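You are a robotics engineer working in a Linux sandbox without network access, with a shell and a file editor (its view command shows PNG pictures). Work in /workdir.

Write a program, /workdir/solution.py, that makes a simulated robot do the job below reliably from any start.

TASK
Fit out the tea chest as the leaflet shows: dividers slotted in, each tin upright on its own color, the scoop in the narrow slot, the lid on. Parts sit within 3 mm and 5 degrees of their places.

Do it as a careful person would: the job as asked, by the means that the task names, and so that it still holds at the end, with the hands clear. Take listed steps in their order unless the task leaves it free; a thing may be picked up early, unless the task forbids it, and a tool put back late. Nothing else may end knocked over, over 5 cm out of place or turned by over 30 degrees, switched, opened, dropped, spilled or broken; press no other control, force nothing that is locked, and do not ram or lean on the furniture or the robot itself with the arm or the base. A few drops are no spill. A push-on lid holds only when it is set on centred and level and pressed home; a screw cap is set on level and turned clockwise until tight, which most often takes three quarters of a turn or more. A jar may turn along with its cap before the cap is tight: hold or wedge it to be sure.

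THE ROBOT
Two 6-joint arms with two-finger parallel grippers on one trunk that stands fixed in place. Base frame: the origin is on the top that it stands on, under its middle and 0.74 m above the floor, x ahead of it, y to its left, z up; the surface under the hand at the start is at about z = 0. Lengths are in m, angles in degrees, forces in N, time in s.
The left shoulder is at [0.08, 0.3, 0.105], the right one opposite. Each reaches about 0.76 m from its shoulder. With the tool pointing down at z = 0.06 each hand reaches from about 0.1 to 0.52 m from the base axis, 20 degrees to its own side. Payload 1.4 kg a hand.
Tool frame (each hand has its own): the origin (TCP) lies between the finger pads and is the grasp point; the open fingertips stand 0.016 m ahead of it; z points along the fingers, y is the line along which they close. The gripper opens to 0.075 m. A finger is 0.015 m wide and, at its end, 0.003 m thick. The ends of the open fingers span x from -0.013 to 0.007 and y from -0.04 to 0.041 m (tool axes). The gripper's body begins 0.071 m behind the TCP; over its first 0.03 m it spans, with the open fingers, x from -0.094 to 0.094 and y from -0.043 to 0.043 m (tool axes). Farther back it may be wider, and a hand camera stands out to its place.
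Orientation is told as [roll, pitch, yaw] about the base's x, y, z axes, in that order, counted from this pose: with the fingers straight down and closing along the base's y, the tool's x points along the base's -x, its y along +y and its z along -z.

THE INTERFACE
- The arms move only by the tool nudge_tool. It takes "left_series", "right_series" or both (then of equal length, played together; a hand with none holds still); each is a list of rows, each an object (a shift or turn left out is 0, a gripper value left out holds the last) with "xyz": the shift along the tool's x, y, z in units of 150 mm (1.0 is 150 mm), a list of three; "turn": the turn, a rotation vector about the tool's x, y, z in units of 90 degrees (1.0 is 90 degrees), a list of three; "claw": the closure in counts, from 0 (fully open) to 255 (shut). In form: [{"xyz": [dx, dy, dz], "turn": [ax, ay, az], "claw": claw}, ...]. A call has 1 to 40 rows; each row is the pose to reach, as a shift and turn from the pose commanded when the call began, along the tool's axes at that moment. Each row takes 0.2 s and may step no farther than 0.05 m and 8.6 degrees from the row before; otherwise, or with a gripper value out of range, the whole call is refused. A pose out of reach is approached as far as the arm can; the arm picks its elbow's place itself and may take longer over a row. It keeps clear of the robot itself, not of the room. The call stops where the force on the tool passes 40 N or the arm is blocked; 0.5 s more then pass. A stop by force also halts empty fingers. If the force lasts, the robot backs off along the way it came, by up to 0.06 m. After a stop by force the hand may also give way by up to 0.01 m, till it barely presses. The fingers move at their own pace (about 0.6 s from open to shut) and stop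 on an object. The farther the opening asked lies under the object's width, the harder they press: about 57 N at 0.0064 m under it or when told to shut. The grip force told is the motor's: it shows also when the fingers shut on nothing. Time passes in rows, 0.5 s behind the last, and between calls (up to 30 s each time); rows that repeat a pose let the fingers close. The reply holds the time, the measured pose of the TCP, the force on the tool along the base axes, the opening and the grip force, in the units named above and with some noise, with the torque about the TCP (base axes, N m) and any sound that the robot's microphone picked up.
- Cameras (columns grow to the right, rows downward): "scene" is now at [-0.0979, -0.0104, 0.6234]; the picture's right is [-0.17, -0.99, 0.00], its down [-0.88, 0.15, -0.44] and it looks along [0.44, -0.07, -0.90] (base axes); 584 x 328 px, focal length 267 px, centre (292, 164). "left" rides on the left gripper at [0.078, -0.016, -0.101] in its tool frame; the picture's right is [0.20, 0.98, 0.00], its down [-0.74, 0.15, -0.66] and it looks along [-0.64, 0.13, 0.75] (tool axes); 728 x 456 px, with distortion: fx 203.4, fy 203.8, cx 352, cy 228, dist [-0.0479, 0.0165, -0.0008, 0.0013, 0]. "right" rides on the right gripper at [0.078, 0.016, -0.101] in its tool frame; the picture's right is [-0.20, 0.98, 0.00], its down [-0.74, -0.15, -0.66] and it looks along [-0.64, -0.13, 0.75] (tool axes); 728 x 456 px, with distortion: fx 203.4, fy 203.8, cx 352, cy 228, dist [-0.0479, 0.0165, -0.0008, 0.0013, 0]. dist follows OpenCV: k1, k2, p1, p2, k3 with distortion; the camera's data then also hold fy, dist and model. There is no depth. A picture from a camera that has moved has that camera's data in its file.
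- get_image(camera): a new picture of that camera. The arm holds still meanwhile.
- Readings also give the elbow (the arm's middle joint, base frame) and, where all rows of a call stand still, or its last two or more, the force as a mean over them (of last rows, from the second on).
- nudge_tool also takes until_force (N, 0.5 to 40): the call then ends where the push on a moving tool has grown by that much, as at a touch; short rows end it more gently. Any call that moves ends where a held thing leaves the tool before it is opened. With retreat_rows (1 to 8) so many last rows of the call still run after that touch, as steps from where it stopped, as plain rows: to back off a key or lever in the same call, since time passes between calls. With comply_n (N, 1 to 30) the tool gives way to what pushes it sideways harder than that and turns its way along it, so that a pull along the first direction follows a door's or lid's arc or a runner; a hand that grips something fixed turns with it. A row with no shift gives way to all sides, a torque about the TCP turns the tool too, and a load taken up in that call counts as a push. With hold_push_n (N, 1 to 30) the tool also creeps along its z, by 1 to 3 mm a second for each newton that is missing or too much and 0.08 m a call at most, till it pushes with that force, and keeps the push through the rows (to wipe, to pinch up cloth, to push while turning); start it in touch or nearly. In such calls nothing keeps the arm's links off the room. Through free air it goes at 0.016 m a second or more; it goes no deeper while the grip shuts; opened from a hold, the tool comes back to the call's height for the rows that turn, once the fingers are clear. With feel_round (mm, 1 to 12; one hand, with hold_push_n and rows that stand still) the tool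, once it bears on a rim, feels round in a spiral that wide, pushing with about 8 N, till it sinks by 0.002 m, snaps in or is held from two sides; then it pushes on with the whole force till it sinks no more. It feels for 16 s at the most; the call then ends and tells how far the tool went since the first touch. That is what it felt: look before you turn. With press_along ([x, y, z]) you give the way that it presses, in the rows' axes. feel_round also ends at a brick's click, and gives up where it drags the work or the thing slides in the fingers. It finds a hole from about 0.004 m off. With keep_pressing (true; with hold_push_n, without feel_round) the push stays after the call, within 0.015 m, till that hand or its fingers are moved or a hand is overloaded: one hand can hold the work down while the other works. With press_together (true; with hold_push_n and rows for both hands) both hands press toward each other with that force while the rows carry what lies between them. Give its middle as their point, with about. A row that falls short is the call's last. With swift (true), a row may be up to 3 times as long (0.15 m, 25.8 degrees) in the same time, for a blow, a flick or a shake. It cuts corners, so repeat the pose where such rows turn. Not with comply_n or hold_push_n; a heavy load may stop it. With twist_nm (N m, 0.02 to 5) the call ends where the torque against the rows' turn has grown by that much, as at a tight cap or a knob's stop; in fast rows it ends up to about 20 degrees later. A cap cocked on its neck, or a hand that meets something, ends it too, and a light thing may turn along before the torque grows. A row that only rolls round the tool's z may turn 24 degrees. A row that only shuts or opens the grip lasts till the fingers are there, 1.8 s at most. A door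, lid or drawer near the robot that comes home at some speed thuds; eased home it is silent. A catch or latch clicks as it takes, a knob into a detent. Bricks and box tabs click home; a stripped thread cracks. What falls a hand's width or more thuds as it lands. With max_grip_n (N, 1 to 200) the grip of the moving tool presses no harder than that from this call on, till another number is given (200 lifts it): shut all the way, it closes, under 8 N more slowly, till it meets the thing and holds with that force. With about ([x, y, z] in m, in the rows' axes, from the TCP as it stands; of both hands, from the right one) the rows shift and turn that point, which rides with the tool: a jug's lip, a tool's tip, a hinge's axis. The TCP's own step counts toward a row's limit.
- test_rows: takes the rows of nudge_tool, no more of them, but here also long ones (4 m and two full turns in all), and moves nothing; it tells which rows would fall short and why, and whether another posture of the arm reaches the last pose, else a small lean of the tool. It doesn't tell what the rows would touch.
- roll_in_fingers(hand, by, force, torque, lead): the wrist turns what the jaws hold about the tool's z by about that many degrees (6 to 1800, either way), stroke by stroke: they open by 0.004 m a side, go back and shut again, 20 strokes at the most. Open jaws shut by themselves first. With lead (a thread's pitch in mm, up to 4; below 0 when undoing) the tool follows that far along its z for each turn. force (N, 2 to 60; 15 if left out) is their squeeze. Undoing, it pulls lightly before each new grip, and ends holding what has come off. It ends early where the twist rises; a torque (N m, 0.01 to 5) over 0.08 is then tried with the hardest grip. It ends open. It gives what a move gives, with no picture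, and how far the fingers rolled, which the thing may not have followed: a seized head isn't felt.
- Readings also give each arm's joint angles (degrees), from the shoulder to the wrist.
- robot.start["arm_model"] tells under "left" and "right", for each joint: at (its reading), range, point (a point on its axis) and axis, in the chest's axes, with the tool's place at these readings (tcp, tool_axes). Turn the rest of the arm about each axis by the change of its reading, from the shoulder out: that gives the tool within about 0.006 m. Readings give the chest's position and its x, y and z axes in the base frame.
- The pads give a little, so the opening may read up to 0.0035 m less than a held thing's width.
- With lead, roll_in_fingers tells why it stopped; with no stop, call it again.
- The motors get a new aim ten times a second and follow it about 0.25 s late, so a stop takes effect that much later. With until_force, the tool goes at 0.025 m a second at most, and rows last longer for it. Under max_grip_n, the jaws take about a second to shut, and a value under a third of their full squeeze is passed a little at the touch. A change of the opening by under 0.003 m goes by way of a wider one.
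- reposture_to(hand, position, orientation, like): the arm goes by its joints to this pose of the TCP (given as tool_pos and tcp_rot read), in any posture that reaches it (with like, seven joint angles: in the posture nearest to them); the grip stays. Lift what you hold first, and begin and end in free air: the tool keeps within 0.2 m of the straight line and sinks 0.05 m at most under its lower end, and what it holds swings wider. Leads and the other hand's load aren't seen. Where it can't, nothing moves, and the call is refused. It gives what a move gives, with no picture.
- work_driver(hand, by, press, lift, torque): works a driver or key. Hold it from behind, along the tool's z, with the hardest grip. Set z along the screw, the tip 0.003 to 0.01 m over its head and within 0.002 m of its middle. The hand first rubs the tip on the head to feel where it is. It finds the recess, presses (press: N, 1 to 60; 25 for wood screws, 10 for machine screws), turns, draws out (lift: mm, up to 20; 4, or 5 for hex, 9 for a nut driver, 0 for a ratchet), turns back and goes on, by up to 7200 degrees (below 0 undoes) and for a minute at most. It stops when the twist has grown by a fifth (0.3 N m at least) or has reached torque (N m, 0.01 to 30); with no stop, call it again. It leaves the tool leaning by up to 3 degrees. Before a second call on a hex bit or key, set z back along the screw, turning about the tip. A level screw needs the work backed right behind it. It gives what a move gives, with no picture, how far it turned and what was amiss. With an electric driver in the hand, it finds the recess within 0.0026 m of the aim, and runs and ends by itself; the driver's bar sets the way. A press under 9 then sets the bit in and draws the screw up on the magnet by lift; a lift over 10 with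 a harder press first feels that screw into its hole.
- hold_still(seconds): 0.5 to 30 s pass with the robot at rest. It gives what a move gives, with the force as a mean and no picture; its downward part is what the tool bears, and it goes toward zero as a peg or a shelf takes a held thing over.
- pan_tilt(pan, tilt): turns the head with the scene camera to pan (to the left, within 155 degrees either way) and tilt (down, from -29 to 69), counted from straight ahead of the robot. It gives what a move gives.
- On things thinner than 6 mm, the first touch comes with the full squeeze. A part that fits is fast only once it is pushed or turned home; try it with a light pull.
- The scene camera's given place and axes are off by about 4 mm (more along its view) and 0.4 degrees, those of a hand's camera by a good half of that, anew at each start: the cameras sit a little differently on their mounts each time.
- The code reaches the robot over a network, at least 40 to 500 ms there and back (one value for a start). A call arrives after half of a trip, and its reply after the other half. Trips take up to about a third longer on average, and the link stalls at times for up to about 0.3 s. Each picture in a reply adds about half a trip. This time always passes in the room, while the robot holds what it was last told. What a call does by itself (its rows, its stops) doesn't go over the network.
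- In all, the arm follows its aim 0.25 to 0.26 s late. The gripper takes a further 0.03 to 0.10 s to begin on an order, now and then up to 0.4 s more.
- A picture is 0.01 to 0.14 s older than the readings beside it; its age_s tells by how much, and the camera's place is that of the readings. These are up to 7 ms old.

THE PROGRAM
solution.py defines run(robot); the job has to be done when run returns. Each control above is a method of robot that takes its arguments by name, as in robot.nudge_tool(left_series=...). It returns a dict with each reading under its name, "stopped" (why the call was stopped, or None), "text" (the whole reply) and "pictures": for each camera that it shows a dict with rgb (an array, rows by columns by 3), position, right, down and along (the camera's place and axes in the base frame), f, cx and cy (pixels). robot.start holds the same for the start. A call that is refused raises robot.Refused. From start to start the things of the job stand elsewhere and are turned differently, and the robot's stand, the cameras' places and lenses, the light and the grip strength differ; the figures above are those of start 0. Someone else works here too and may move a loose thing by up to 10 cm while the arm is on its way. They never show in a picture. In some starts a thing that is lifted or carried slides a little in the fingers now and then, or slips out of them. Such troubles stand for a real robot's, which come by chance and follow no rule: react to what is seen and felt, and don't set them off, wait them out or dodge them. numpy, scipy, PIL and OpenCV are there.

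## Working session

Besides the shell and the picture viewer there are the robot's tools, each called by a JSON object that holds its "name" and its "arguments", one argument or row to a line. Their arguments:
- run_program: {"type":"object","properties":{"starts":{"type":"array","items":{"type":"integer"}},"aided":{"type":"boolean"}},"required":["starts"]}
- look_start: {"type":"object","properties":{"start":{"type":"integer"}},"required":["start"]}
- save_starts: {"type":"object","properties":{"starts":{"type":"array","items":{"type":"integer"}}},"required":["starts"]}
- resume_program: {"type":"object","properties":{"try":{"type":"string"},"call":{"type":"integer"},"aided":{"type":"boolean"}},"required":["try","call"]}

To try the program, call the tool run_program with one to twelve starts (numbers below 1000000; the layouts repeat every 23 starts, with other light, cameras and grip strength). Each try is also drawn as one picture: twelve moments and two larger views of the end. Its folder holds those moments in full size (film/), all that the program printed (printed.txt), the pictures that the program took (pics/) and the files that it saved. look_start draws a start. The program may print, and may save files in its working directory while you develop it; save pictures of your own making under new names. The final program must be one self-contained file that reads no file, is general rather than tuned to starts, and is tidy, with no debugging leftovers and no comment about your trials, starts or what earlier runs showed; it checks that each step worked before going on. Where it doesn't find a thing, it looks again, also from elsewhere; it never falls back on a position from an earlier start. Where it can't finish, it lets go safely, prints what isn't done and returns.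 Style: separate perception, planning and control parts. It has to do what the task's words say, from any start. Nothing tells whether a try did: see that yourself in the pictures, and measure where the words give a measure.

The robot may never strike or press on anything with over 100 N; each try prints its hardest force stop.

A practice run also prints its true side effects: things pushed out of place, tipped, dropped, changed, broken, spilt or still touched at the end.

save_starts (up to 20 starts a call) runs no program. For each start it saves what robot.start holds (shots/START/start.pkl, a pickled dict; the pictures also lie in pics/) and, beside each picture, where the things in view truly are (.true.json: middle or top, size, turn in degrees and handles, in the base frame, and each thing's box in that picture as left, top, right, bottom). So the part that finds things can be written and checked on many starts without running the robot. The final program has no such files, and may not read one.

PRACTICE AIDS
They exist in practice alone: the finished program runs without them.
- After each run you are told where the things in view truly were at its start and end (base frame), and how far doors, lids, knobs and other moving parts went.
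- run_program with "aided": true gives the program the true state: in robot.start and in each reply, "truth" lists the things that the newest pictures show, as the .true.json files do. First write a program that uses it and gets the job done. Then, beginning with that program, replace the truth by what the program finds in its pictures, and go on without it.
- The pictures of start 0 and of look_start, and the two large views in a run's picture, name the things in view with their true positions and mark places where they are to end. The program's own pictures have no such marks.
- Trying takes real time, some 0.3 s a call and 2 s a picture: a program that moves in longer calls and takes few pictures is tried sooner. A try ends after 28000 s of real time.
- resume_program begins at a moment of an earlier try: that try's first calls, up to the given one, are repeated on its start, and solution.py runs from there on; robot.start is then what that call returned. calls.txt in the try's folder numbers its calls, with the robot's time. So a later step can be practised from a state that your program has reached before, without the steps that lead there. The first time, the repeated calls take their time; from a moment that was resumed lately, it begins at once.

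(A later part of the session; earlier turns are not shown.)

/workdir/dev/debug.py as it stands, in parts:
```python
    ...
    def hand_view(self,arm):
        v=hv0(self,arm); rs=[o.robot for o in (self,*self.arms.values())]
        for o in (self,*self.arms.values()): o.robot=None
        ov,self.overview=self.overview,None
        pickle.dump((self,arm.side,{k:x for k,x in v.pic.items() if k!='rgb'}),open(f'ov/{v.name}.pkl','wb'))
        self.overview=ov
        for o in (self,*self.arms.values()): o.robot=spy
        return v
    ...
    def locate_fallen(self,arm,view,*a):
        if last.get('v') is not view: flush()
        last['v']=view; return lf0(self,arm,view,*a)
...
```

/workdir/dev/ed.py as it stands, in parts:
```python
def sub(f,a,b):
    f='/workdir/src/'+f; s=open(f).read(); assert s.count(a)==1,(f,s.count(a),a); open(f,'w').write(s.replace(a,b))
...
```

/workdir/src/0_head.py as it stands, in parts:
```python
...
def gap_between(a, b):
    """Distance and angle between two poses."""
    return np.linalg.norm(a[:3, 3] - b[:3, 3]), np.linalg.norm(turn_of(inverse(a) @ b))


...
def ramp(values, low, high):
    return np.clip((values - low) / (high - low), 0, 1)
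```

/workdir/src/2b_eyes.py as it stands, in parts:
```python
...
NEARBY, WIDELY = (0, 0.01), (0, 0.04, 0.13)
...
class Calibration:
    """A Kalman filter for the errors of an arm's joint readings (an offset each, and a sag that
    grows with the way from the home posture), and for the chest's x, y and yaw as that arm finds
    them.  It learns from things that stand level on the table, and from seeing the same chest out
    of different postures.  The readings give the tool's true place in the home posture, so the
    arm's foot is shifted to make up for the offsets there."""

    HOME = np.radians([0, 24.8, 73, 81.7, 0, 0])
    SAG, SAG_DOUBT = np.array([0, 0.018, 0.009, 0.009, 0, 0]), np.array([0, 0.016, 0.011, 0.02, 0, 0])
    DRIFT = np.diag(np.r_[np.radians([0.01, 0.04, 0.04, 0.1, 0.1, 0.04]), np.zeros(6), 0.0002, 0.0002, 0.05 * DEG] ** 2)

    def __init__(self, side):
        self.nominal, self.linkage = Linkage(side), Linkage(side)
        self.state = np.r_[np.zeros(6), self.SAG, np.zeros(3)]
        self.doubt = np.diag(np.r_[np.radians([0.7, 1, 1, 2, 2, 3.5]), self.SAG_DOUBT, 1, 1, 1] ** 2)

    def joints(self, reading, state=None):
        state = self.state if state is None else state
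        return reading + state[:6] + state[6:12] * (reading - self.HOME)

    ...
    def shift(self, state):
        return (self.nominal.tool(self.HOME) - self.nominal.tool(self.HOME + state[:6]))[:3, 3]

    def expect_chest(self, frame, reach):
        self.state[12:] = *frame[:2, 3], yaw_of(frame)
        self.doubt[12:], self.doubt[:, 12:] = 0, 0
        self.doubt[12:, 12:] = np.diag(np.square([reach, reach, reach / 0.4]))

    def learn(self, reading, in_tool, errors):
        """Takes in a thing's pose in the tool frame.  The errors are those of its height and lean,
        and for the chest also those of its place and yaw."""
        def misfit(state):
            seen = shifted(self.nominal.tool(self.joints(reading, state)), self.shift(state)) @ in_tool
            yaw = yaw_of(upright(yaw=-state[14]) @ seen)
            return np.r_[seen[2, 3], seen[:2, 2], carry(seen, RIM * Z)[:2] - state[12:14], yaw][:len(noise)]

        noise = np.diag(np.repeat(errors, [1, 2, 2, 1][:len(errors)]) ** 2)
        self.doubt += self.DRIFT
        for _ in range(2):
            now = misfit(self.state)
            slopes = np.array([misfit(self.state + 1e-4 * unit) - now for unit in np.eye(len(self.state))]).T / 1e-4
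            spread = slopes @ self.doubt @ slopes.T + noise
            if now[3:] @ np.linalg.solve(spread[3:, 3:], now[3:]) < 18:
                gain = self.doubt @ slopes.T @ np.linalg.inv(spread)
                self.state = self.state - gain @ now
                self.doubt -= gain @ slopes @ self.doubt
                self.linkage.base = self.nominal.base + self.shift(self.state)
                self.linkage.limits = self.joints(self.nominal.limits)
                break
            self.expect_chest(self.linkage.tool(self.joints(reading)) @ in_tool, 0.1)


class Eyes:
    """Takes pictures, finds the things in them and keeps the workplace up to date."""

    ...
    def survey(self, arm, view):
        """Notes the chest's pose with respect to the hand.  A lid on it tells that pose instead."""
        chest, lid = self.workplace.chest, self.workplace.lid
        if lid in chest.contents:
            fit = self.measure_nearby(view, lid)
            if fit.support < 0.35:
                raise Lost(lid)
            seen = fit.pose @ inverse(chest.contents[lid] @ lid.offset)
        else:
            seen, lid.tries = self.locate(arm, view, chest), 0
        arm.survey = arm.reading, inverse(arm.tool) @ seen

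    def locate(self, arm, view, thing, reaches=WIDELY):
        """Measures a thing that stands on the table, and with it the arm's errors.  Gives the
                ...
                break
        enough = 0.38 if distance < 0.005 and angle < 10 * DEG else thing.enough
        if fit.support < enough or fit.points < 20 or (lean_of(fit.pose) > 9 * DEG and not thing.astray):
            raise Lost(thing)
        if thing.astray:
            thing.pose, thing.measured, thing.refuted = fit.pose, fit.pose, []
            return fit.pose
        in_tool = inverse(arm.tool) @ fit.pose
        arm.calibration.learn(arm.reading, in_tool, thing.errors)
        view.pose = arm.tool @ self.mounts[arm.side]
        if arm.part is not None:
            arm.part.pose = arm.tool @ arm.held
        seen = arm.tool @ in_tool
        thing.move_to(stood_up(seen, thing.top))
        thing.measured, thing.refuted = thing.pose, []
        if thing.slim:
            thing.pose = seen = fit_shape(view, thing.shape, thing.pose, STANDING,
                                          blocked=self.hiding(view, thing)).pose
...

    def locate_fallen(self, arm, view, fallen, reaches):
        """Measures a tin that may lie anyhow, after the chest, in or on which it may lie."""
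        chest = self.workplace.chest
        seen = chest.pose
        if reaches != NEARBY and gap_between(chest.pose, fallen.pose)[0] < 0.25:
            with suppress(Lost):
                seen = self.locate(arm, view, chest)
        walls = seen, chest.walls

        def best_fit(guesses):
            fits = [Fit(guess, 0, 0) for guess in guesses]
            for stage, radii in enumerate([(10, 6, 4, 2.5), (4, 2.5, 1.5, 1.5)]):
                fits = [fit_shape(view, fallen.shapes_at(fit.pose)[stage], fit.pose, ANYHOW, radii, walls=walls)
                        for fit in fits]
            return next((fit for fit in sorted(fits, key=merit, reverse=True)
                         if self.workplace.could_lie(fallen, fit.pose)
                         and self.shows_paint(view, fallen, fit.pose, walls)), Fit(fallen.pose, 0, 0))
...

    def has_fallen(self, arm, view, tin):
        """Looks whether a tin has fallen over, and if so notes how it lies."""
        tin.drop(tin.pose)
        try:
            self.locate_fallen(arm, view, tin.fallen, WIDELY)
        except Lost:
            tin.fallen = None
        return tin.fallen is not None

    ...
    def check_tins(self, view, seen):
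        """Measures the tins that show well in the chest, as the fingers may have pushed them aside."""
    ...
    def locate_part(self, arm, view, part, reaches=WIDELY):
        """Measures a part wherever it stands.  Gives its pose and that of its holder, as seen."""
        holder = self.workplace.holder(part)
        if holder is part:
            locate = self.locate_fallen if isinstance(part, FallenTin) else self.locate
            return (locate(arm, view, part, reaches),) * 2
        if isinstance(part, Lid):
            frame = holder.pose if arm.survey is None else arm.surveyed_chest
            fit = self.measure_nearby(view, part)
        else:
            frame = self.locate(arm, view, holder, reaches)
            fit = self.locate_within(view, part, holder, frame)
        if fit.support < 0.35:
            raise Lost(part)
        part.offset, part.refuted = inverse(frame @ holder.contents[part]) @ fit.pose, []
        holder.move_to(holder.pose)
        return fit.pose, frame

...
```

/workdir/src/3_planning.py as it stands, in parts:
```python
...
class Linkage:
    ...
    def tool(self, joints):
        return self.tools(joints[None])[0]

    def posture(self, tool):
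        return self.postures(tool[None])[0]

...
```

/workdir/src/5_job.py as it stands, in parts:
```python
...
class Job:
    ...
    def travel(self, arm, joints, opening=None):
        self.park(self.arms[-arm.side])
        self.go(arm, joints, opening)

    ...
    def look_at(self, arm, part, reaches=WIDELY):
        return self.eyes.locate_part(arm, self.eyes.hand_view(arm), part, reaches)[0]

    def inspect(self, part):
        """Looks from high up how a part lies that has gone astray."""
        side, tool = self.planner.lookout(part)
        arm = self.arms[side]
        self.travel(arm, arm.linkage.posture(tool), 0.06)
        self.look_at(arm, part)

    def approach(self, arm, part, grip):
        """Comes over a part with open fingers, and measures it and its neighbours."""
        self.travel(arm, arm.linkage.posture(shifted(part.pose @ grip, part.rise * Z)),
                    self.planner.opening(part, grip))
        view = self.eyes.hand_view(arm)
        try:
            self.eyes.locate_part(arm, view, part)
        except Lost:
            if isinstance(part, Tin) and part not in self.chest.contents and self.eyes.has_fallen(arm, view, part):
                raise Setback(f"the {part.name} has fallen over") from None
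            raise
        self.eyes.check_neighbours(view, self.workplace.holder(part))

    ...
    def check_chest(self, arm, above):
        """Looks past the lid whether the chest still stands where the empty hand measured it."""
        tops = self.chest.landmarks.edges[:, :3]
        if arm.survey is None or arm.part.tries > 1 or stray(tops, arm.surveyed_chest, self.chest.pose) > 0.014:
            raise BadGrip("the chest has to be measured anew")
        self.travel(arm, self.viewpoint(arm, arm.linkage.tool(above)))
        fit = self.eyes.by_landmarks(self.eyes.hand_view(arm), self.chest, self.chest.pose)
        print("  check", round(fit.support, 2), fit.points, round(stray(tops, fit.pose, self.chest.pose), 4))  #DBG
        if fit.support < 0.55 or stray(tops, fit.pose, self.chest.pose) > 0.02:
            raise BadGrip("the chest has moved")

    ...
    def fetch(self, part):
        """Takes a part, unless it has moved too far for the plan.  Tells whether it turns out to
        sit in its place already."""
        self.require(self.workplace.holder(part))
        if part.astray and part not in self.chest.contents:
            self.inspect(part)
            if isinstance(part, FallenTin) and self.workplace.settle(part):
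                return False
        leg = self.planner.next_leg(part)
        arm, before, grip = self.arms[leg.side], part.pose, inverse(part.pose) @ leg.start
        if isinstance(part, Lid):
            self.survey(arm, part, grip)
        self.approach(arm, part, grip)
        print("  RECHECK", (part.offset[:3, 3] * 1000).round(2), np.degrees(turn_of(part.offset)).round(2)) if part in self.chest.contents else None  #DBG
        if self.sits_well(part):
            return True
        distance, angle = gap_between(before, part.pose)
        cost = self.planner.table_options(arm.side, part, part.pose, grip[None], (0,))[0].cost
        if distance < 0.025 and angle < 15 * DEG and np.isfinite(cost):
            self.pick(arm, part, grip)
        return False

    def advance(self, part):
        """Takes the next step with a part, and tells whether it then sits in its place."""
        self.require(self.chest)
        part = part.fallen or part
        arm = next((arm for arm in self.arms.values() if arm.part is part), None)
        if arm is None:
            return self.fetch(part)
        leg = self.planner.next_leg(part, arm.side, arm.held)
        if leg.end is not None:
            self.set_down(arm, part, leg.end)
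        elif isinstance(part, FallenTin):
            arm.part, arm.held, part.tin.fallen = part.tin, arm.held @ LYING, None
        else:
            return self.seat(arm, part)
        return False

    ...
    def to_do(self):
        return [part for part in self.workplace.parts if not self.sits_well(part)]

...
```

```bash
cd /workdir; cat src/4_control.py; cat dev/lib.py; cat dev/exp_drop.py; cat dev/wrapper.py
```

```text
# ======================================================================================
# Control
# ======================================================================================


class Setback(Exception):
    """A step didn't go as it should."""


class Lost(Setback):
    """A thing isn't where it was thought to be."""

    def __init__(self, thing, trouble="isn't where it was"):
        super().__init__(f"the {thing.name} {trouble}")
        self.thing = thing


class BadGrip(Setback):
    """The part in the hand had better be taken anew."""


class Arm:
    """Moves one arm.  Its aim runs ahead of its readings by a lag, which friction causes."""

    FRICTION = np.radians([0.1, 0.25, 0.2, 0.33, 0.42, 0.46])
    SLACK = np.radians([0.9, 1.2, 1.0, 1.6, 1.6, 2.2])
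    STIFFNESS = np.array([80, 80, 80, 12, 10, 10])
    OPEN = 0.075

    def __init__(self, robot, side):
        self.robot, self.side, self.name = robot, side, "left" if side > 0 else "right"
        self.calibration = Calibration(side)
        self.nominal, self.linkage = self.calibration.nominal, self.calibration.linkage
        self.lag, self.heading = np.zeros(6), np.ones(6)
        self.part = self.held = None      # what it holds, and that part's pose in the tool frame
        self.survey = None      # readings, and the chest's pose in the tool frame at them
        self.note(robot.start)
        self.aim, self.aim_known = self.reading, False

    @property
    def joints(self):
        return self.calibration.joints(self.reading)

    @property
    def intended(self):
        """The pose that the present aim stands for."""
        return self.linkage.tool(self.calibration.joints(self.aim - self.lag))

    @property
    def tool(self):
        return self.linkage.tool(self.joints)

    @property
    def surveyed_chest(self):
        """Near the posture of the survey, this is exact with respect to the hand."""
        reading, in_tool = self.survey
        return self.linkage.tool(self.calibration.joints(reading)) @ in_tool

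    @property
    def load(self):
        """Points on what it holds, in the tool frame."""
        return None if self.part is None else self.part.outline(self.held)

    @property
    def is_empty(self):
        return self.part is None or self.width < self.part.width - 0.004

    def note(self, reply):
        rotation = Rotation.from_euler("xyz", reply[self.name + "_tcp_rot"], degrees=True).as_matrix()
        self.reading = self.nominal.posture(pose(rotation @ TOOL_DOWN, reply[self.name + "_tool_pos"]))
        self.width = reply[self.name + "_width"]

    def regain_aim(self):
        """Steps count from the arm's aim.  At first and after a stop, that is set in absolute terms."""
        if self.aim_known:
            return
        joints = self.nominal.raised(self.reading, 0.01)
        tool = self.nominal.tool(joints)
        angles = Rotation.from_matrix(tool[:3, :3] @ TOOL_DOWN).as_euler("xyz", degrees=True)
        try:
            self.note(self.robot.reposture_to(hand=self.name, position=tool[:3, 3].tolist(),
                                              orientation=angles.tolist()))
            self.aim = joints
        except self.robot.Refused:
            self.aim = self.reading
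        self.aim_known, self.lag = True, self.heading * self.FRICTION

    def send(self, aims, opening=None, **options):
        """Runs through aims for the joints, one a row."""
        if self.nominal.leeway(np.array(aims)).min() < -4 * DEG:
            self.linkage.barred.append(self.joints)
            raise BadGrip(f"a place is out of the {self.name} arm's reach")
        for first in range(0, len(aims), 40):
            chunk = np.clip(aims[first:first + 40], self.nominal.limits[0] + DEG, self.nominal.limits[1] - DEG)
            print("   CLIPPED", np.degrees(np.abs(chunk - aims[first:first + 40]).max(0)).round(1)) if np.abs(chunk - aims[first:first + 40]).max() > 0.5 * DEG else None  #DBG
            steps = inverse(self.nominal.tool(self.aim)) @ self.nominal.tools(chunk)
            rows = [{"xyz": (step[:3, 3] / 0.15).tolist(), "turn": (turn_of(step) / (90 * DEG)).tolist()}
                    for step in steps]
            if opening is not None:
                rows[0]["claw"] = int(np.clip(round(255 * (1 - opening / self.OPEN)), 0, 255))
            try:
                reply = self.robot.nudge_tool(**{self.name + "_series": rows}, **options)
            except self.robot.Refused as refusal:
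                raise Setback(f"a move of the {self.name} arm was refused: {refusal}") from refusal
            self.note(reply)
            self.aim = chunk[-1]
            if reply["stopped"] or "out of reach" in reply["text"]:
                self.aim, self.aim_known, self.lag = self.reading, False, np.zeros(6)
                if not reply["stopped"]:
                    self.linkage.barred.append(self.joints)
                if "until_force" not in options or not reply["stopped"]:
                    raise Setback(f"the {self.name} arm was stopped: {reply['stopped'] or 'out of reach'}")
                print("   touch:", reply["stopped"])  #DBG
                break
        if self.part is not None and self.is_empty:
            raise Setback(f"the {self.part.name} slipped out")

    def aim_for(self, joints):
        return self.calibration.reading(joints) + self.lag

    def set_fingers(self, opening):
        self.send([self.aim] * 2, opening)

    def head(self, heading):
        """Shifts the lag of the joints that turn back, to help them over their friction."""
        self.lag = self.lag + (heading - self.heading) * self.FRICTION
        self.heading = heading

    def follow(self, path, opening=None):
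        """Goes along postures in free air, and closes in on the last."""
        self.lag = self.heading * self.FRICTION
        self.close_in(self.linkage.tool(path[-1]), path[1:-1], opening, 0.75)

    def close_in(self, goal, lead=(), opening=None, learning=0.4):
        """Comes down to a pose with each joint from the same side as before, so that friction
        and play leave the same error each time, and that error is allowed for."""
        self.regain_aim()
        joints = self.linkage.posture(goal)
        rise = self.linkage.raised(joints, 0.008) - joints
        self.head(np.where([0, 1, 1, 1, 0, 0] * rise > 0, -1, 1))
        aim, back = self.aim_for(joints), -self.heading * np.maximum(np.abs(rise), self.SLACK)
        rows = paced(self.linkage, [self.aim, *[self.aim_for(row) + back for row in lead], aim + back],
                     0.03 if self.part else 0.042)[1:]
        self.send([*rows, *[aim + share * back for share in (1, 0.5, 0.2, 0, 0, 0)]], opening)
        self.lag = self.lag + learning * (self.aim - self.reading - self.lag)

    def glide(self, *goals, stride=0.008, **options):
        """Goes straight from pose to pose."""
        aims = []
        for start, goal in zip((self.intended, *goals), goals):
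            line = np.array([blend(start, goal, share) for share in np.linspace(0, 1, 9)])
            joints = paced(self.linkage, self.linkage.postures(line), stride)
            for before, after in zip(joints, joints[1:]):
                self.head(np.where(np.abs(after - before) > 0.04 * DEG, np.sign(after - before), self.heading))
                aims.append(self.aim_for(after))
        self.send(aims + aims[-1:], **options)

    def weave(self, goals, pushes, point):
        """Runs through poses that go to and fro, which frees the joints of their lag.  At each, a
        point of the tool also pushes with a force on whatever holds it back."""
        self.lag, self.heading = np.zeros(6), np.zeros(6)
        aims = []
        for joints, push in zip(self.linkage.postures(np.array(goals)), pushes):
            places = spread_over(self.linkage.tools(joints + 1e-4 * np.eye(7, 6)), point[None])[:, 0]
            aims.append(self.aim_for(joints) + (places[:6] - places[6]) @ push / 1e-4 / self.STIFFNESS)
        self.send(aims)

    def rise(self, height):
        """Goes straight up, as far as the wrist lets it."""
        self.glide(self.linkage.tool(self.linkage.raised(self.joints, height)))


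class Fitting:
    """Steers the part in a hand into its seat, by that hand's camera.  Heights count from the seat."""

    ATTEMPTS, HOVER = 5, 0.0012
    FIRST_STEP, SLACK = 0.008, 0.004      # how far it goes in at first, and by how much it may seem to fall short

    def __init__(self, arm, eyes, chest, seat):
        self.arm, self.eyes, self.chest, self.seat, self.part = arm, eyes, chest, seat, arm.part
        self.seen = chest.pose
        outline = self.part.outline(upright())
        self.foot = outline[outline[:, 2] < 0.001]

    def check_grip(self):
        view = self.eyes.hand_view(self.arm)
        if not self.eyes.locate_held(self.arm, view):
            raise BadGrip(f"the {self.part.name} can't be seen in the fingers")
        return view

    def look(self):
        self.seen = self.eyes.locate(self.arm, self.check_grip(), self.chest)

    def glance(self):
        """Looks while the part is in the chest.  What is hidden then is taken to be as it was."""
        view = self.eyes.hand_view(self.arm)
        self.eyes.locate_held(self.arm, view)
        try:
            self.seen = self.eyes.locate(self.arm, view, self.chest, NEARBY)
        except Lost:
            self.seen = self.chest.pose
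            print("   blind")  #DBG

    def report(self, tag, height):  #DBG
        e = inverse(self.seen @ shifted(self.seat, height * Z)) @ self.arm.tool @ self.arm.held  #DBG
        print("  ", tag, (e[:3, 3] * 1000).round(2), np.degrees(turn_of(e)).round(2), "top", round((self.errors()[:, 2].max() - height) * 1000, 1), "chest", (self.chest.pose[:2, 3] * 1000).round(1), round(yaw_of(self.chest.pose) / DEG, 1))  #DBG

    def goal(self, height):
        return self.seen @ shifted(self.seat, height * Z) @ inverse(self.arm.held)

    def offset(self):
        """The part's pose, counted from its seat."""
        return inverse(self.seen @ self.seat) @ self.arm.tool @ self.arm.held

    def errors(self):
        """How far the points of the part's foot are from their places, along the part's axes."""
        return carry(self.offset(), self.foot) - self.foot

    def has_sunk(self, height):
        self.glance()
        self.report("sink %.0f" % (height * 1000), height)  #DBG
        return self.errors()[:, 2].max() < height + self.SLACK

    def line_up(self, goal):
        """Comes to a pose over the mouth; goal gives that pose by what was seen last."""
        for _ in range(5):
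            self.arm.close_in(goal())
            self.look()
            self.report("line", self.part.depth + 0.006)  #DBG
            if stray(carry(self.arm.held, self.foot), self.arm.tool, goal()) < self.part.play:
                break

    def enter(self, attempt):
        self.line_up(lambda: self.goal(self.part.depth + 0.006))
        return self.sink(self.part.depth - self.FIRST_STEP, 0.002)

    def sink(self, height, stride=0.004):
        self.arm.glide(self.goal(height), stride=stride, until_force=20)
        return self.has_sunk(height)

    def go_down(self):
        """Lowers the part to just above the floor, and shifts it to the middle of its seat.  It is let
        go there, as a last move down would take it off the middle again."""
        if not self.sink(self.HOVER):
            return False
        for _ in range(8):
            error = self.offset()[:3, 3] - self.HOVER * Z
            if np.linalg.norm(error[:2]) < 0.0012 and error[2] < 0.0012:
                break
            self.arm.glide(shifted(self.arm.intended, -0.7 * (self.seen @ self.seat)[:3, :3] @ error), stride=0.002)
            self.glance()
            self.report("centre", self.HOVER)  #DBG
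        return True

    def lift_out(self):
        """Levels the part where it is, so that it can't jam, and draws it out."""
        self.arm.glide(self.goal(self.errors()[:, 2].max()), self.goal(self.part.depth + 0.016), stride=0.004)
        self.look()

    def insert(self):
        self.arm.close_in(self.goal(self.part.depth + 0.022))
        self.look()
        for attempt in range(self.ATTEMPTS):
            if self.enter(attempt) and self.go_down():
                return
            self.lift_out()
        raise BadGrip(f"the {self.part.name} doesn't go in")


class ScoopFitting(Fitting):
    """In the shade of the slot, the scoop's handle tells little of its slant."""

    FIRST_STEP, SLACK = 0.018, 0.011


class DividerFitting(Fitting):
    """The joints stick and slip by more than the play of a groove, so the grooves have to guide.
    The near end dips into the chest and feels along the wall for its groove.  While it stays
    pressed in there, the far end comes down and wags till it drops into its own."""

    ATTEMPTS = 9
    DIP, LIFT, BACK, PUSH = 0.0075, 0.013, 0.007, 1.35
    WAGS = [(0.003, -0.0055, 0.009), (0.002, -0.0075, 0.009), (0.003, -0.006, 0.012)]      # from, to, how wide

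    way = upright()      # turns the near end of the divider to its x axis

    def slanted(self, near, far, along=0.0, across=0.0, wag=0.0):
        """The tool's pose with the divider's ends at two heights over the rim."""
        half = self.part.half_length
        slant = turn(wag / (2 * half) * Z) @ turn(np.arcsin((far - near) / (2 * half)) * Y)
        return (self.seen @ self.seat @ self.way @ pose(slant, [half + along, across, self.part.depth + near])
                @ upright(-half) @ self.way @ inverse(self.arm.held))

    def poised(self):
        return self.slanted(0.006, 0.024, -self.BACK)

    def choose_ends(self, attempt):
        """The wrist yields best at the camera's side, so that end is mostly left to be the far one."""
        yaws = (np.pi, 0) if (self.arm.held[0, 0] > 0) == (attempt % 3 < 2) else (0, np.pi)
        for yaw in yaws:
            self.way = upright(yaw=yaw)
            if self.arm.linkage.leeway(self.arm.linkage.posture(self.poised())) > 2 * DEG:
                print("   END", "REV" if (self.arm.held @ self.way)[0, 0] < 0 else "cam", round(self.arm.linkage.leeway(self.arm.linkage.posture(self.poised())) / DEG), "pitch", round(np.arcsin(self.arm.held[0, 2]) / DEG, 1))  #DBG
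                return
        raise BadGrip(f"the {self.part.name} can't be slanted over the chest")

    def feel(self, stages, cycles):
        """Weaves through stages: a share of the time, the first three arguments of slanted, the
        amplitudes of the other two, and the push toward the near end.  Tells how far both ends
        then are from their places at the rim."""
        shares = np.linspace(0, 1, 41)[1:]
        steps = np.column_stack([np.interp(shares, np.array(stages)[:, 0], column)
                                 for column in np.array(stages).T[1:]])
        steps[:, 3:5] *= np.sin(2 * np.pi * cycles * shares)[:, None]
        ends = np.outer([1, -1], self.part.half_length * X)
        self.arm.weave([self.slanted(*step[:5]) for step in steps],
< truncated lines 318-322 >
...elf.part.depth * Z

    @staticmethod
    def is_in(end):
        return end[2] < (-0.002 if abs(end[1]) < 0.0016 else -0.0035)

    def enter(self, attempt):
        dip, lift, back, push = -self.DIP, self.LIFT, -self.BACK, self.PUSH
        sweep = min(0.008 + 0.001 * attempt, 0.012)
        self.choose_ends(attempt)
        self.line_up(self.poised)
        near, far = self.feel([(0.0, 0.006, 0.024, back, 0, 0, 0), (0.15, dip, lift, back, 0, 0, 0),
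                               (0.33, dip, lift, 0, 0.004, 0, 0.4 * push), (0.8, dip, lift, 0, sweep, 0, push),
                               (0.95, dip, lift, 0, 0, 0, push)], 4 * (-1) ** attempt)
        if abs(near[1]) > 0.002 or near[0] > 0.003 or near[2] > -0.003:
            return False
        dip, sag = dip + 0.7 * (dip - near[2]), 0.7 * (lift - far[2])
        for high, low, wag in self.WAGS:
            near, far = self.feel([(0.0, dip, far[2] + sag, 0, 0, 0, push), (0.1, dip, high + sag, 0, 0, wag, push),
                                   (0.85, dip, low + sag, 0, 0, wag, push), (1.0, dip, low + sag, 0, 0, 0, push)],
                                  3 * (-1) ** attempt)
            if abs(near[1]) > 0.002 or self.is_in(far):
                break
        return self.is_in(near) and self.is_in(far)

    def go_down(self):
        if not (self.sink(0.012) and self.sink(0.002)):
            return False
        self.arm.glide(shifted(self.arm.intended, -(self.offset()[2, 3] + 0.001) * Z), stride=0.002)
        return True


class LidFitting(Fitting):
    """The lid hides the chest from the hand's camera, so it is set on by touch: one corner dips
    outside the chest's lip and is drawn against it, and then the lid is laid flat."""

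    POISED = (0.02, 0.006, 4)      # height, shift toward that corner, and tilt in degrees
    STAGES = [(0.0095, 0.006, 4), (0.0095, -0.0055, 4.5), (0.002, -0.0055, 0), (-0.003, -0.002, 0)]

    def look(self):
        self.check_grip()
        self.seen = self.arm.surveyed_chest

    def dipped(self, corner, height, outward, tilt):
        dip = pose(turn(tilt * DEG * np.cross(Z, corner)), self.seat[:3, 3] + height * Z + outward * corner)
        return self.seen @ dip @ pose(self.seat[:3, :3]) @ inverse(self.arm.held)

    def choose_corner(self):
        """Of the corners that the arm can dip with ease, each is tried in turn."""
        linkage, ways = self.arm.linkage, [turn(yaw * DEG * Z) @ X for yaw in (45, 225, 135, 315)]
        leeways = [linkage.leeway(linkage.posture(self.dipped(way, *self.POISED))) for way in ways]
        easy = [way for way, leeway in zip(ways, leeways) if leeway >= min(10 * DEG, max(leeways))]
        print("   corners", np.degrees(leeways).round())  #DBG
        return easy[self.part.tries % len(easy)]

    def insert(self):
        self.arm.close_in(self.goal(self.part.depth + 0.012))
        self.look()
        corner = self.choose_corner()
        for _ in range(2):
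            self.arm.close_in(self.dipped(corner, *self.POISED))
        self.look()
        self.report("hover", 0.02)  #DBG
        if self.offset()[2, 3] > self.POISED[0] + 0.006:
            raise BadGrip("the lid doesn't go over the tins")
        for stage in self.STAGES:
            self.arm.glide(self.dipped(corner, *stage), stride=0.002)
            self.report("stage", 0)  #DBG
"""dev: load the src parts as one module namespace"""
import glob, sys, types, pickle, json
sys.path.insert(0,'/workdir/dev')
def source(): return ''.join(l for f in sorted(glob.glob('/workdir/src/*.py')) for l in open(f) if '#DBG' not in l)
_ns={}
for _f in sorted(glob.glob('/workdir/src/*.py')): exec(compile(open(_f).read(),_f,'exec'),globals())
from harness import load
from pf import pic_file, names, run_dir
np.set_printoptions(precision=3,suppress=True,linewidth=200)
def read_pose(r,h): return pose(Rotation.from_euler('xyz',r[h+'_tcp_rot'],degrees=True).as_matrix()@TOOL_DOWN,r[h+'_tool_pos'])
def true_pose(t): return upright(t['centre'][0],t['centre'][1],t['foot_top_z'][0],t['yaw']*DEG)
def run_views(d):
    L=load(d); fs=[f for f in sorted(glob.glob(d+'/pics/*.png'),key=lambda f:int(f.split('/')[-1].split('_')[0])) if not f.split('/')[-1].startswith('000_')]
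    out=[]; last=None; i=0
    for n,name,kw,r in L:
        if name=='note': continue
        if 'left_tool_pos' in r: last=r
        if name=='get_image':
            c=kw['camera']; p=dict(r['pictures'][c]); p['rgb']=cv2.imread(fs[i])[:,:,::-1].copy(); v=View(p); v.name=fs[i].split('/')[-1][:-4]; v.cam=c; v.state=last; v.truth=r.get('truth'); v.pic=p; v.n=n
            if c!='scene': v.tool=read_pose(last,c); v.block_hand(v.tool,last[c+'_width'])
            out.append(v); i+=1
    return out
def overlay(v,items,scale=2,crop=None,blocked=None,gamma=1.0):
    im=(255*(v.pic['rgb'][:,:,::-1]/255.)**gamma).astype(np.uint8); im=cv2.resize(im,None,fx=scale,fy=scale,interpolation=cv2.INTER_CUBIC)
    b=v.blocked if blocked is None else blocked
    cs,_=cv2.findContours(cv2.resize(b,im.shape[1::-1],interpolation=cv2.INTER_NEAREST),cv2.RETR_LIST,cv2.CHAIN_APPROX_SIMPLE); cv2.drawContours(im,cs,-1,(255,128,0),1)
    allp=[]
    for shape,T in items:
        e=shape.edges[~hidden_by(shape.solids,shape.edges[:,:3],carry(inverse(T),v.pose[:3,3]))]; e=np.vstack([e,lump_outlines(v,shape,T)]); e=e[v.shows(carry(T,e[:,:3]),b)]
        if not len(e): continue
        f,n,c=match_edges(v,e,T,1.5); u=v.pixels(carry(T,e[:,:3])); r=((u-f)*n).sum(1); allp.append(u)
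        for p,x,k in zip(u,r,c):
            x0,y0=((p+0.5)*scale-0.5).round().astype(int); cv2.circle(im,(int(x0),int(y0)),1+(scale>3),(0,255,0) if abs(x)<0.7 and k>0.03 else (0,0,255),-1)
    if crop and allp:
        u=np.vstack(allp); c=(u.min(0)+u.max(0))/2; x0=int(np.clip(c[0]-crop[0]/2,0,v.size[0]-crop[0])*scale); y0=int(np.clip(c[1]-crop[1]/2,0,v.size[1]-crop[1])*scale); im=im[y0:y0+int(crop[1]*scale),x0:x0+int(crop[0]*scale)]
    elif crop: im=im[:int(crop[1]*scale),:int(crop[0]*scale)]
    im=im[::-1,::-1].copy() if v.cam!='scene' else im.copy()
    cv2.putText(im,v.name,(4,14),0,0.5,(0,255,255)); return im
def tile(ims,cols,out):
    ims=list(ims)
    while len(ims)%cols: ims.append(np.zeros_like(ims[0]))
    cv2.imwrite(out,np.vstack([np.hstack(ims[i:i+cols]) for i in range(0,len(ims),cols)]))
def shot(i,c):
    s=pickle.load(open(f'/workdir/shots/{i}/start.pkl','rb')); v=View(s['pictures'][c]); v.pic=s['pictures'][c]; v.cam=c; v.name=f'{i}{c}'; v.state=s
    v.truth=json.load(open(f'/workdir/shots/{i}/pics/000_{c}.true.json'))['things']
    if c!='scene': v.tool=read_pose(s,c)
    return v
def multi(v,shape,guess,spread,n=12,seed=0,**kw):
    rng=np.random.default_rng(seed); best=None
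    for k in range(n):
        f=fit_shape(v,shape,guess,spread,start=rng.normal(size=6)*np.array(spread)*0.6*(k>0),**kw)
        if best is None or f.points>best.points: best=f
    return best
def all_things(i):
    out=[]
    for c in ('scene','left','right'):
        for t in json.load(open(f'/workdir/shots/{i}/pics/000_{c}.true.json'))['things']:
            if not any(u['name']==t['name'] and u['centre']==t['centre'] for u in out): out.append(t)
    return out
def fill_truth(w,things):
    names={'tea chest':w.chest,'tea scoop':w.scoop,'tea chest lid':w.lid}
    for t in w.tins: names[t.name.replace(' tin',' tea tin')]=t
    for t in things:
        if t['name'] in names: names[t['name']].move_to(true_pose(t))
        if t['name']=='long divider': w.rest.move_to(true_pose(t)@inverse(upright(0,REST_PITCH,REST_TOP)))
        if t['name']=='leaflet' and abs(t['centre'][1])<0.4 and not w.leaflets: w.leaflets=[Leaflet()]; w.leaflets[0].pose=upright(t['centre'][0]-0.0965,t['centre'][1])

def replay(run,n):
    """eyes, arm, view as they were when hand picture n was taken"""
    d=run_dir(run)
    eyes,side,p=pickle.load(open(f'{d}/ov/{n:03d}.pkl','rb')); arm=eyes.arms[side]
    p['rgb']=cv2.imread(pic_file(run,n))[:,:,::-1].copy()
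    for a,b in zip(eyes.workplace.parts,Workplace().parts):
        for k,x in b.__dict__.items():
            if k not in('pose','contents','measured','refuted'): setattr(a,k,x)
    for a in eyes.arms.values():
        c=a.calibration
        for L in (c.nominal,c.linkage):
            for k,x in Linkage(a.side).__dict__.items(): L.__dict__.setdefault(k,x)
        if len(c.state)==9:
            k=[0,1,2,3,4,5,12,13,14]; st=np.zeros(15); st[k]=c.state; D=Calibration(a.side).doubt; D[np.ix_(k,k)]=c.doubt; c.state,c.doubt=st,D
    w=eyes.workplace
    for a in (w.chest,w.rest,*w.parts): a.__dict__.setdefault('measured',None)
    v=View(p); v.pic=p; v.cam=arm.name; v.name=f'{run}:{n}'; v.items=[]; v.pose=arm.tool@eyes.mounts[side]; v.block_hand(arm.tool,arm.width)
    return eyes,arm,v
"""practice only: opens the fingers in mid-carry, to try the recovery"""
from lib import *
import lib
def inject(job,spy,kinds,seed,times=1):
    rng=np.random.default_rng(seed); done={}; state={'carry':False}
    plain=spy.nudge_tool
    def nudge_tool(**kw):
        a=next(a for a in job.arms.values() if a.name+'_series' in kw); rows=kw[a.name+'_series']
        if isinstance(a.part,kinds) and done.get(a.part.name,0)<times and len(rows)>12 and state['carry']:
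            done[a.part.name]=done.get(a.part.name,0)+1
            k=int(rng.integers(3,max(4,min(12,len(rows)-9)))); n=len(rows); rows=[dict(r) for r in rows[:k+4]]
            rows[k]['claw']=int(255*(1-(a.part.width+0.008)/0.075)); rows[k+3]['claw']=255
            r=plain(**{a.name+'_series':rows}); r['stopped']='injected drop'
            print('  INJECT',a.part.name,'row',k,'of',n,r[a.name+'_tool_pos']); return r
        return plain(**kw)
    spy.nudge_tool=nudge_tool
    f0=Arm.follow
    def follow(self,*a,**k):
        state['carry']=True
        try: return f0(self,*a,**k)
        finally: state['carry']=False
    Arm.follow=follow
def seed_of(robot): return int(abs(robot.start['left_tool_pos'][0]*1e6+robot.start['right_joint angles'][3]*10))
def tins(robot):
    job=Job(robot); w=job.workplace
    inject(job,robot,(Tin,),seed_of(robot))
    job.find([job.chest,w.lid,w.rest,*w.tins,w.scoop])
    for t in w.tins:
        print('==',t.name)
        try: job.fit_in(t)
        except Setback as e: print('Stopped',e); job.withdraw()
    job.withdraw()
def whole(robot):
    """the whole job, with one tin dropped and the first survey for the lid made wrong"""
    job=Job(robot); w=job.workplace; rng=np.random.default_rng(seed_of(robot))
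    victim=w.tins[int(rng.integers(6))]
    class Kind(type):
        def __instancecheck__(c,x): return x is victim
    inject(job,robot,Kind('K',(),{}),seed_of(robot))
    a=rng.uniform(0,2*np.pi); bias=(0.008*np.cos(a),0.008*np.sin(a),rng.normal()*2)
    s0=Eyes.survey; done=[]
    def survey(self,arm,view):
        s0(self,arm,view)
        if not done: done.append(1); arm.survey=arm.survey[0],arm.survey[1]@upright(*bias[:2],0,bias[2]*DEG); print('  INJECT bias',np.round(bias,3))
    Eyes.survey=survey
    job.run()

def inject_near(job,spy,victims,rng,reach=(0.0,0.125)):
    """opens the fingers where the carried victim passes over or by the chest"""
    state={'carry':False}; plain=spy.nudge_tool
    def nudge_tool(**kw):
        a=next(a for a in job.arms.values() if a.name+'_series' in kw); rows=kw[a.name+'_series']
        if a.part in victims and len(rows)>10 and state['carry']:
            T=a.nominal.tool(a.aim); P=carry(T,0.15*np.array([r['xyz'] for r in rows])); L=carry(inverse(job.chest.pose),P)
            lo,hi=(0.05,0.2) if isinstance(a.part,Lid) else reach
            d=np.abs(L[:,:2]).max(1); ok=np.flatnonzero((d>=lo)&(d<hi)&(np.arange(len(rows))<len(rows)-5)&(np.arange(len(rows))>1))
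            if len(ok):
                victims.remove(a.part); k=int(rng.choice(ok)); n=len(rows); rows=[dict(r) for r in rows[:k+4]]
                rows[k]['claw']=int(255*(1-(a.part.width+0.008)/0.075)); rows[k+3]['claw']=255
                r=plain(**{a.name+'_series':rows}); r['stopped']='injected drop'
                print('  INJECT',a.part.name,'row',k,'of',n,L[k]); return r
        return plain(**kw)
    spy.nudge_tool=nudge_tool
    f0=Arm.follow
    def follow(self,*a,**k):
        state['carry']=True
        try: return f0(self,*a,**k)
        finally: state['carry']=False
    Arm.follow=follow
def collect(robot):
    job=Job(robot); w=job.workplace; rng=np.random.default_rng(seed_of(robot)); victims=[]
    inject_near(job,robot,victims,rng)
    job.find([job.chest,w.lid,w.rest,*w.tins,w.scoop])
    order=list(w.tins); k=int(rng.integers(0,4))
    if rng.random()<0.6: order.insert(k+int(rng.integers(0,2)),order.pop(3))
    for p in w.dividers+order[:k]: print('==',p.name); job.fit_in(p)
    for p in order[k:k+3]+[w.lid]:
        print('==',p.name); victims.append(p)
        try:
            for _ in range(6):
                if isinstance(p,Lid) and any(a.part is p for a in job.arms.values()):
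                    a=next(a for a in job.arms.values() if a.part is p); tool=job.planner.seat_options(a.side,p,inverse(a.held)[None])[0].tool
                    job.travel(a,a.linkage.raised(a.linkage.posture(tool),0.07)); break
                if isinstance(p,Lid):
                    leg=job.planner.next_leg(p); a=job.arms[leg.side]; g=inverse(p.pose)@leg.start; job.approach(a,p,g); job.pick(a,p,g)
                elif job.advance(p): break
        except Setback as e:
            print('  SETBACK',e); job.recover(False)
        q=p.fallen or p
        if not q.astray: continue
        for i in range(4):
            try:
                q.refuted=[q.pose]*(i*2); side,tool=job.planner.lookout(q); a=job.arms[side]
                job.travel(a,a.linkage.posture(shifted(tool,0.02*Z)) if a.linkage.leeway(a.linkage.posture(shifted(tool,0.02*Z)))>3*DEG and i==3 else a.linkage.posture(tool),0.06)
                v=job.eyes.hand_view(a); print('  LOOK',v.name,q.name)
            except Setback as e: print('  SETBACK',e); job.recover(False)
        q.refuted=[]
        # a rough obstacle for what follows
        for t in robot_truth(robot):
            if t['name']==p.name.replace(' tin',' tea tin'): q.pose=q.measured=upright(*t['centre'][:2],max(0,t['centre'][2]-0.0235))
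    for a in job.arms.values(): job.park(a)
    v=job.eyes.scene_view(0); print('  SCENE',v.name)
def robot_truth(spy): return load('.')[-1][3].get('truth') or []

def near(robot):
    """the whole job with a tin let fall by or over the chest, another one on the way, and at times the lid"""
    job=Job(robot); w=job.workplace; rng=np.random.default_rng(seed_of(robot)); i,j=rng.choice(6,2,replace=False)
    victims=[w.tins[i]]+([w.lid] if rng.random()<0.5 else [])
    inject_near(job,robot,victims,rng)
    class Kind(type):
        def __instancecheck__(c,x): return x is w.tins[j]
    inject(job,robot,Kind('K',(),{}),seed_of(robot))
    job.run()
import sys; sys.path.insert(0,'/workdir/dev')
import debug
def run(robot): debug.go(robot)
```

```bash
cd /workdir/dev; cp -r ../src /tmp/src_bak15; cat ed.py; cat sm.sh; cat > /tmp/e.py <<'EOF'
from ed import *
f='2b_eyes.py'
sub(f,'''    SAG, SAG_DOUBT = np.array([0, 0.018, 0.009, 0.009, 0, 0]), np.array([0, 0.016, 0.011, 0.02, 0, 0])
''','''    USUAL = np.r_[np.zeros(6), 0, 0.018, 0.009, 0.009, 0, 0]
    SPREAD = np.r_[np.radians([0.7, 1, 1, 2, 2, 3.5]), 1e-6, 0.016, 0.011, 0.02, 1e-6, 1e-6]
''')
sub(f,'''        self.state = np.r_[np.zeros(6), self.SAG, np.zeros(3)]
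        self.doubt = np.diag(np.r_[np.radians([0.7, 1, 1, 2, 2, 3.5]), self.SAG_DOUBT, 1, 1, 1] ** 2)
''','''        self.restart()

    def restart(self):
        self.state, self.doubt = np.r_[self.USUAL, np.zeros(3)], np.diag(np.r_[self.SPREAD, 1, 1, 1] ** 2)
''')
sub(f,'''                self.doubt -= gain @ slopes @ self.doubt
                self.linkage.base = self.nominal.base + self.shift(self.state)
                self.linkage.limits = self.joints(self.nominal.limits)
                break
            self.expect_chest(self.linkage.tool(self.joints(reading)) @ in_tool, 0.1)
''','''                self.doubt -= gain @ slopes @ self.doubt
                break
            self.expect_chest(self.linkage.tool(self.joints(reading)) @ in_tool, 0.1)
        if np.linalg.norm((self.state[:12] - self.USUAL) / self.SPREAD) > 7.7:      # a wrong fit has misled it
            print("  CALIBRATION RESTART")  #DBG
            self.restart()
        self.linkage.base = self.nominal.base + self.shift(self.state)
        self.linkage.limits = self.joints(self.nominal.limits)
''')
sub(f,'''        arm.calibration.learn(arm.reading, in_tool, thing.errors)
''','''        arm.calibration.learn(arm.reading, in_tool, np.multiply(thing.errors, 1 + 8 * ramp(fit.support, 0.6, 0.45)))
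''')
sub(f,'''    def locate_fallen(self, arm, view, fallen, reaches):
        """Measures a tin that may lie anyhow, after the chest, in or on which it may lie."""
        chest = self.workplace.chest
        seen = chest.pose
        if reaches != NEARBY and gap_between(chest.pose, fallen.pose)[0] < 0.25:
            with suppress(Lost):
                seen = self.locate(arm, view, chest)
        walls = seen, chest.walls
''','''    def locate_fallen(self, view, fallen, reaches):
        """Measures a tin that may lie anyhow, also in or on the chest."""
        walls = self.workplace.chest.pose, self.workplace.chest.walls
''')
sub(f,'''    def has_fallen(self, arm, view, tin):''','''    def has_fallen(self, view, tin):''')
sub(f,'''            self.locate_fallen(arm, view, tin.fallen, WIDELY)''','''            self.locate_fallen(view, tin.fallen, WIDELY)''')
sub(f,'''        if holder is part:
            locate = self.locate_fallen if isinstance(part, FallenTin) else self.locate
            return (locate(arm, view, part, reaches),) * 2
''','''        if isinstance(part, FallenTin):
            return (self.locate_fallen(view, part, reaches),) * 2
        if holder is part:
            return (self.locate(arm, view, part, reaches),) * 2
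''')
sub(f,'''            seen, lid.tries = self.locate(arm, view, chest), 0
''','''            seen, lid.tries = self.locate(arm, view, chest), 0
            if lid.astray:      # it may have pushed them
                self.check_tins(view, seen)
''')
f='5_job.py'
sub(f,'self.eyes.has_fallen(arm, view, part)','self.eyes.has_fallen(view, part)')
sub(f,'''        self.travel(arm, arm.linkage.posture(tool), 0.06)
        self.look_at(arm, part)
''','''        self.travel(arm, arm.linkage.posture(tool), 0.06)
        view = self.eyes.hand_view(arm)
        if isinstance(part, FallenTin) and gap_between(self.chest.pose, part.pose)[0] < 0.25:
            with suppress(Lost):
                self.eyes.locate(arm, view, self.chest)
        self.eyes.locate_part(arm, view, part)
''')
sub(f,'fit.support < 0.55 or stray','fit.support < 0.45 or stray')
sub(f,'''            self.survey(arm, part, grip)
''','''            self.survey(arm, part, grip)
            if self.to_do()[0] is not part:
                return True
''')
sub(f,'''        """Takes a part, unless it has moved too far for the plan.  Tells whether it turns out to
        sit in its place already."""''','''        """Takes a part, unless it has moved too far for the plan.  Tells whether that turns out not
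        to be due, as it sits in its place already or as an earlier part doesn't."""''')
EOF
PYTHONPATH=.:$PYTHONPATH python3 /tmp/e.py; grep -n "SAG" *.py ../src/*.py | head; cat debug.py
```

```text
def sub(f,a,b):
    f='/workdir/src/'+f; s=open(f).read(); assert s.count(a)==1,(f,s.count(a),a); open(f,'w').write(s.replace(a,b))
def between(f,a,b,new):
    f='/workdir/src/'+f; s=open(f).read(); assert s.count(a)==1,(f,s.count(a),a); i=s.index(a); j=s.index(b,i+1) if b else len(s); open(f,'w').write(s[:i]+new+s[j:])
#!/bin/bash
# summary of runs: sm.sh 037
for d in /workdir/runs/$1*; do echo "--- $(basename $d)"; awk '/^==/{p=$2" "$3} /INJECT|SETBACK|Stopped|Trace|Error|!!|While|blind|touch|path merit/{print "   ",p,":",substr($0,1,110)} /PLACED/{s=$0; gsub(/[\[\]]/," ",s); split(s,a," "); o=o sprintf(" %.1f",sqrt(a[2]^2+a[3]^2))} /relay/{r++} /real time/{t=$3} END{print "   placed:",o,"| relays",r,"| real",t}' $d/trace.txt | uniq -c | head -${2:-14}; done
"""dev wrapper: runs the src program with logging and overlays"""
import lib, time, traceback, os, pickle
from lib import *
from harness import Spy
def go(robot, main=None):
    out0=sys.stdout; sys.stdout=open("trace.txt","w",buffering=1)
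    spy=Spy(robot); os.makedirs('ov',exist_ok=True); t0=time.time()
    pic0=Eyes.picture
    def picture(self,camera):
        p=self.robot.get_image(camera=camera)['pictures'][camera]; v=View(p); v.pic=p; v.cam=camera; v.name=f'{spy._n:03d}'; v.items=[]; return v
    Eyes.picture=picture
    last={}
    hv0=Eyes.hand_view
    def hand_view(self,arm):
        v=hv0(self,arm); rs=[o.robot for o in (self,*self.arms.values())]
        for o in (self,*self.arms.values()): o.robot=None
        ov,self.overview=self.overview,None
        pickle.dump((self,arm.side,{k:x for k,x in v.pic.items() if k!='rgb'}),open(f'ov/{v.name}.pkl','wb'))
        self.overview=ov
        for o in (self,*self.arms.values()): o.robot=spy
        return v
    Eyes.hand_view=hand_view
    def flush():
        v=last.pop('v',None)
        if v is not None and v.items:
            cv2.imwrite(f'ov/{v.name}.jpg',overlay(v,v.items,2,blocked=v.blocked),[1,88])
    def add(v,shape,T):
        if last.get('v') is not v: flush()
        last['v']=v; v.items.append((shape,T))
    m0=Eyes.measure
    def measure(self,view,thing,reach):
        f=m0(self,view,thing,reach); add(view,thing.shape,f.pose@np.eye(4)); view.items[-1]=(thing.shape,inverse(view.pose)@f.pose)
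        d=inverse(thing.pose)@f.pose
        print(f'    [{view.name}] {thing.name} r{reach} sup {f.support:.2f} n {f.points} d',(d[:3,3]*1000).round(1),np.degrees(turn_of(d)).round(1)); return f
    Eyes.measure=measure
    w0=Eyes.locate_within
    def locate_within(self,view,*a):
        if last.get('v') is not view: flush()
        last['v']=view; return w0(self,view,*a)
    Eyes.locate_within=locate_within
    lf0=Eyes.locate_fallen
    def locate_fallen(self,arm,view,*a):
        if last.get('v') is not view: flush()
        last['v']=view; return lf0(self,arm,view,*a)
    Eyes.locate_fallen=locate_fallen
    h0=Eyes.locate_held
    def locate_held(self,arm,view,*a,**k):
        try: return h0(self,arm,view,*a,**k)
        finally: add(view,arm.part.shape,inverse(view.pose)@arm.tool@arm.held)
    Eyes.locate_held=locate_held
    ov0=overlay
    def flush():
        v=last.pop('v',None)
        if v is not None and v.items:
            cv2.imwrite(f'ov/{v.name}.jpg',ov0(v,[(s,v.pose@T) for s,T in v.items],2),[1,88])
    try: (main or lib.run)(spy)
    except Exception: traceback.print_exc(file=sys.stdout)
    flush(); print("real time",round(time.time()-t0)); sys.stdout=out0

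def resumed(robot,run,n):
    """the job as it was when hand picture n was taken"""
    eyes,arm,v=replay(run,n)
    job=Job.__new__(Job); job.eyes=eyes; job.workplace=eyes.workplace; job.chest=eyes.workplace.chest; job.arms=eyes.arms
    for o in (eyes,*eyes.arms.values()): o.robot=robot
    job.planner=Planner(job.workplace,{s:a.linkage for s,a in eyes.arms.items()},lambda p: eyes.overview is None or eyes.is_bare(p))
    robot.start={'pictures':{arm.name:v.pic for arm in eyes.arms.values()}}
    return job,arm
```

```bash
cd /workdir; ls runs | tail -15; ls runs/051* | head -30; cat dev/pf.py
```

```text
050_start228
050_start229
050_start230
051_start231
051_start232
051_start233
051_start234
051_start235
051_start236
051_start237
051_start238
051_start239
051_start240
051_start241
051_start242
runs/051_start231:
calls.txt
film
film.png
log.pkl
ov
pics
printed.txt
solution.py
trace.txt

runs/051_start232:
calls.txt
film
film.png
log.pkl
ov
pics
printed.txt
solution.py
trace.txt

runs/051_start233:
calls.txt
film
film.png
log.pkl
ov
pics
printed.txt
import glob,os
def run_dir(run): return sorted(glob.glob(f'/workdir/runs/{run}*'))[0]
def names(run): return sorted(int(os.path.basename(f)[:-4]) for f in glob.glob(run_dir(run)+'/ov/*.pkl'))
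def pic_file(run,n):
    fs=[f for f in glob.glob(run_dir(run)+'/pics/*.png') if 'scene' not in f and not os.path.basename(f).startswith('000_')]
    fs.sort(key=lambda f:int(os.path.basename(f).split('_')[0]))
    return fs[names(run).index(int(n))]
```

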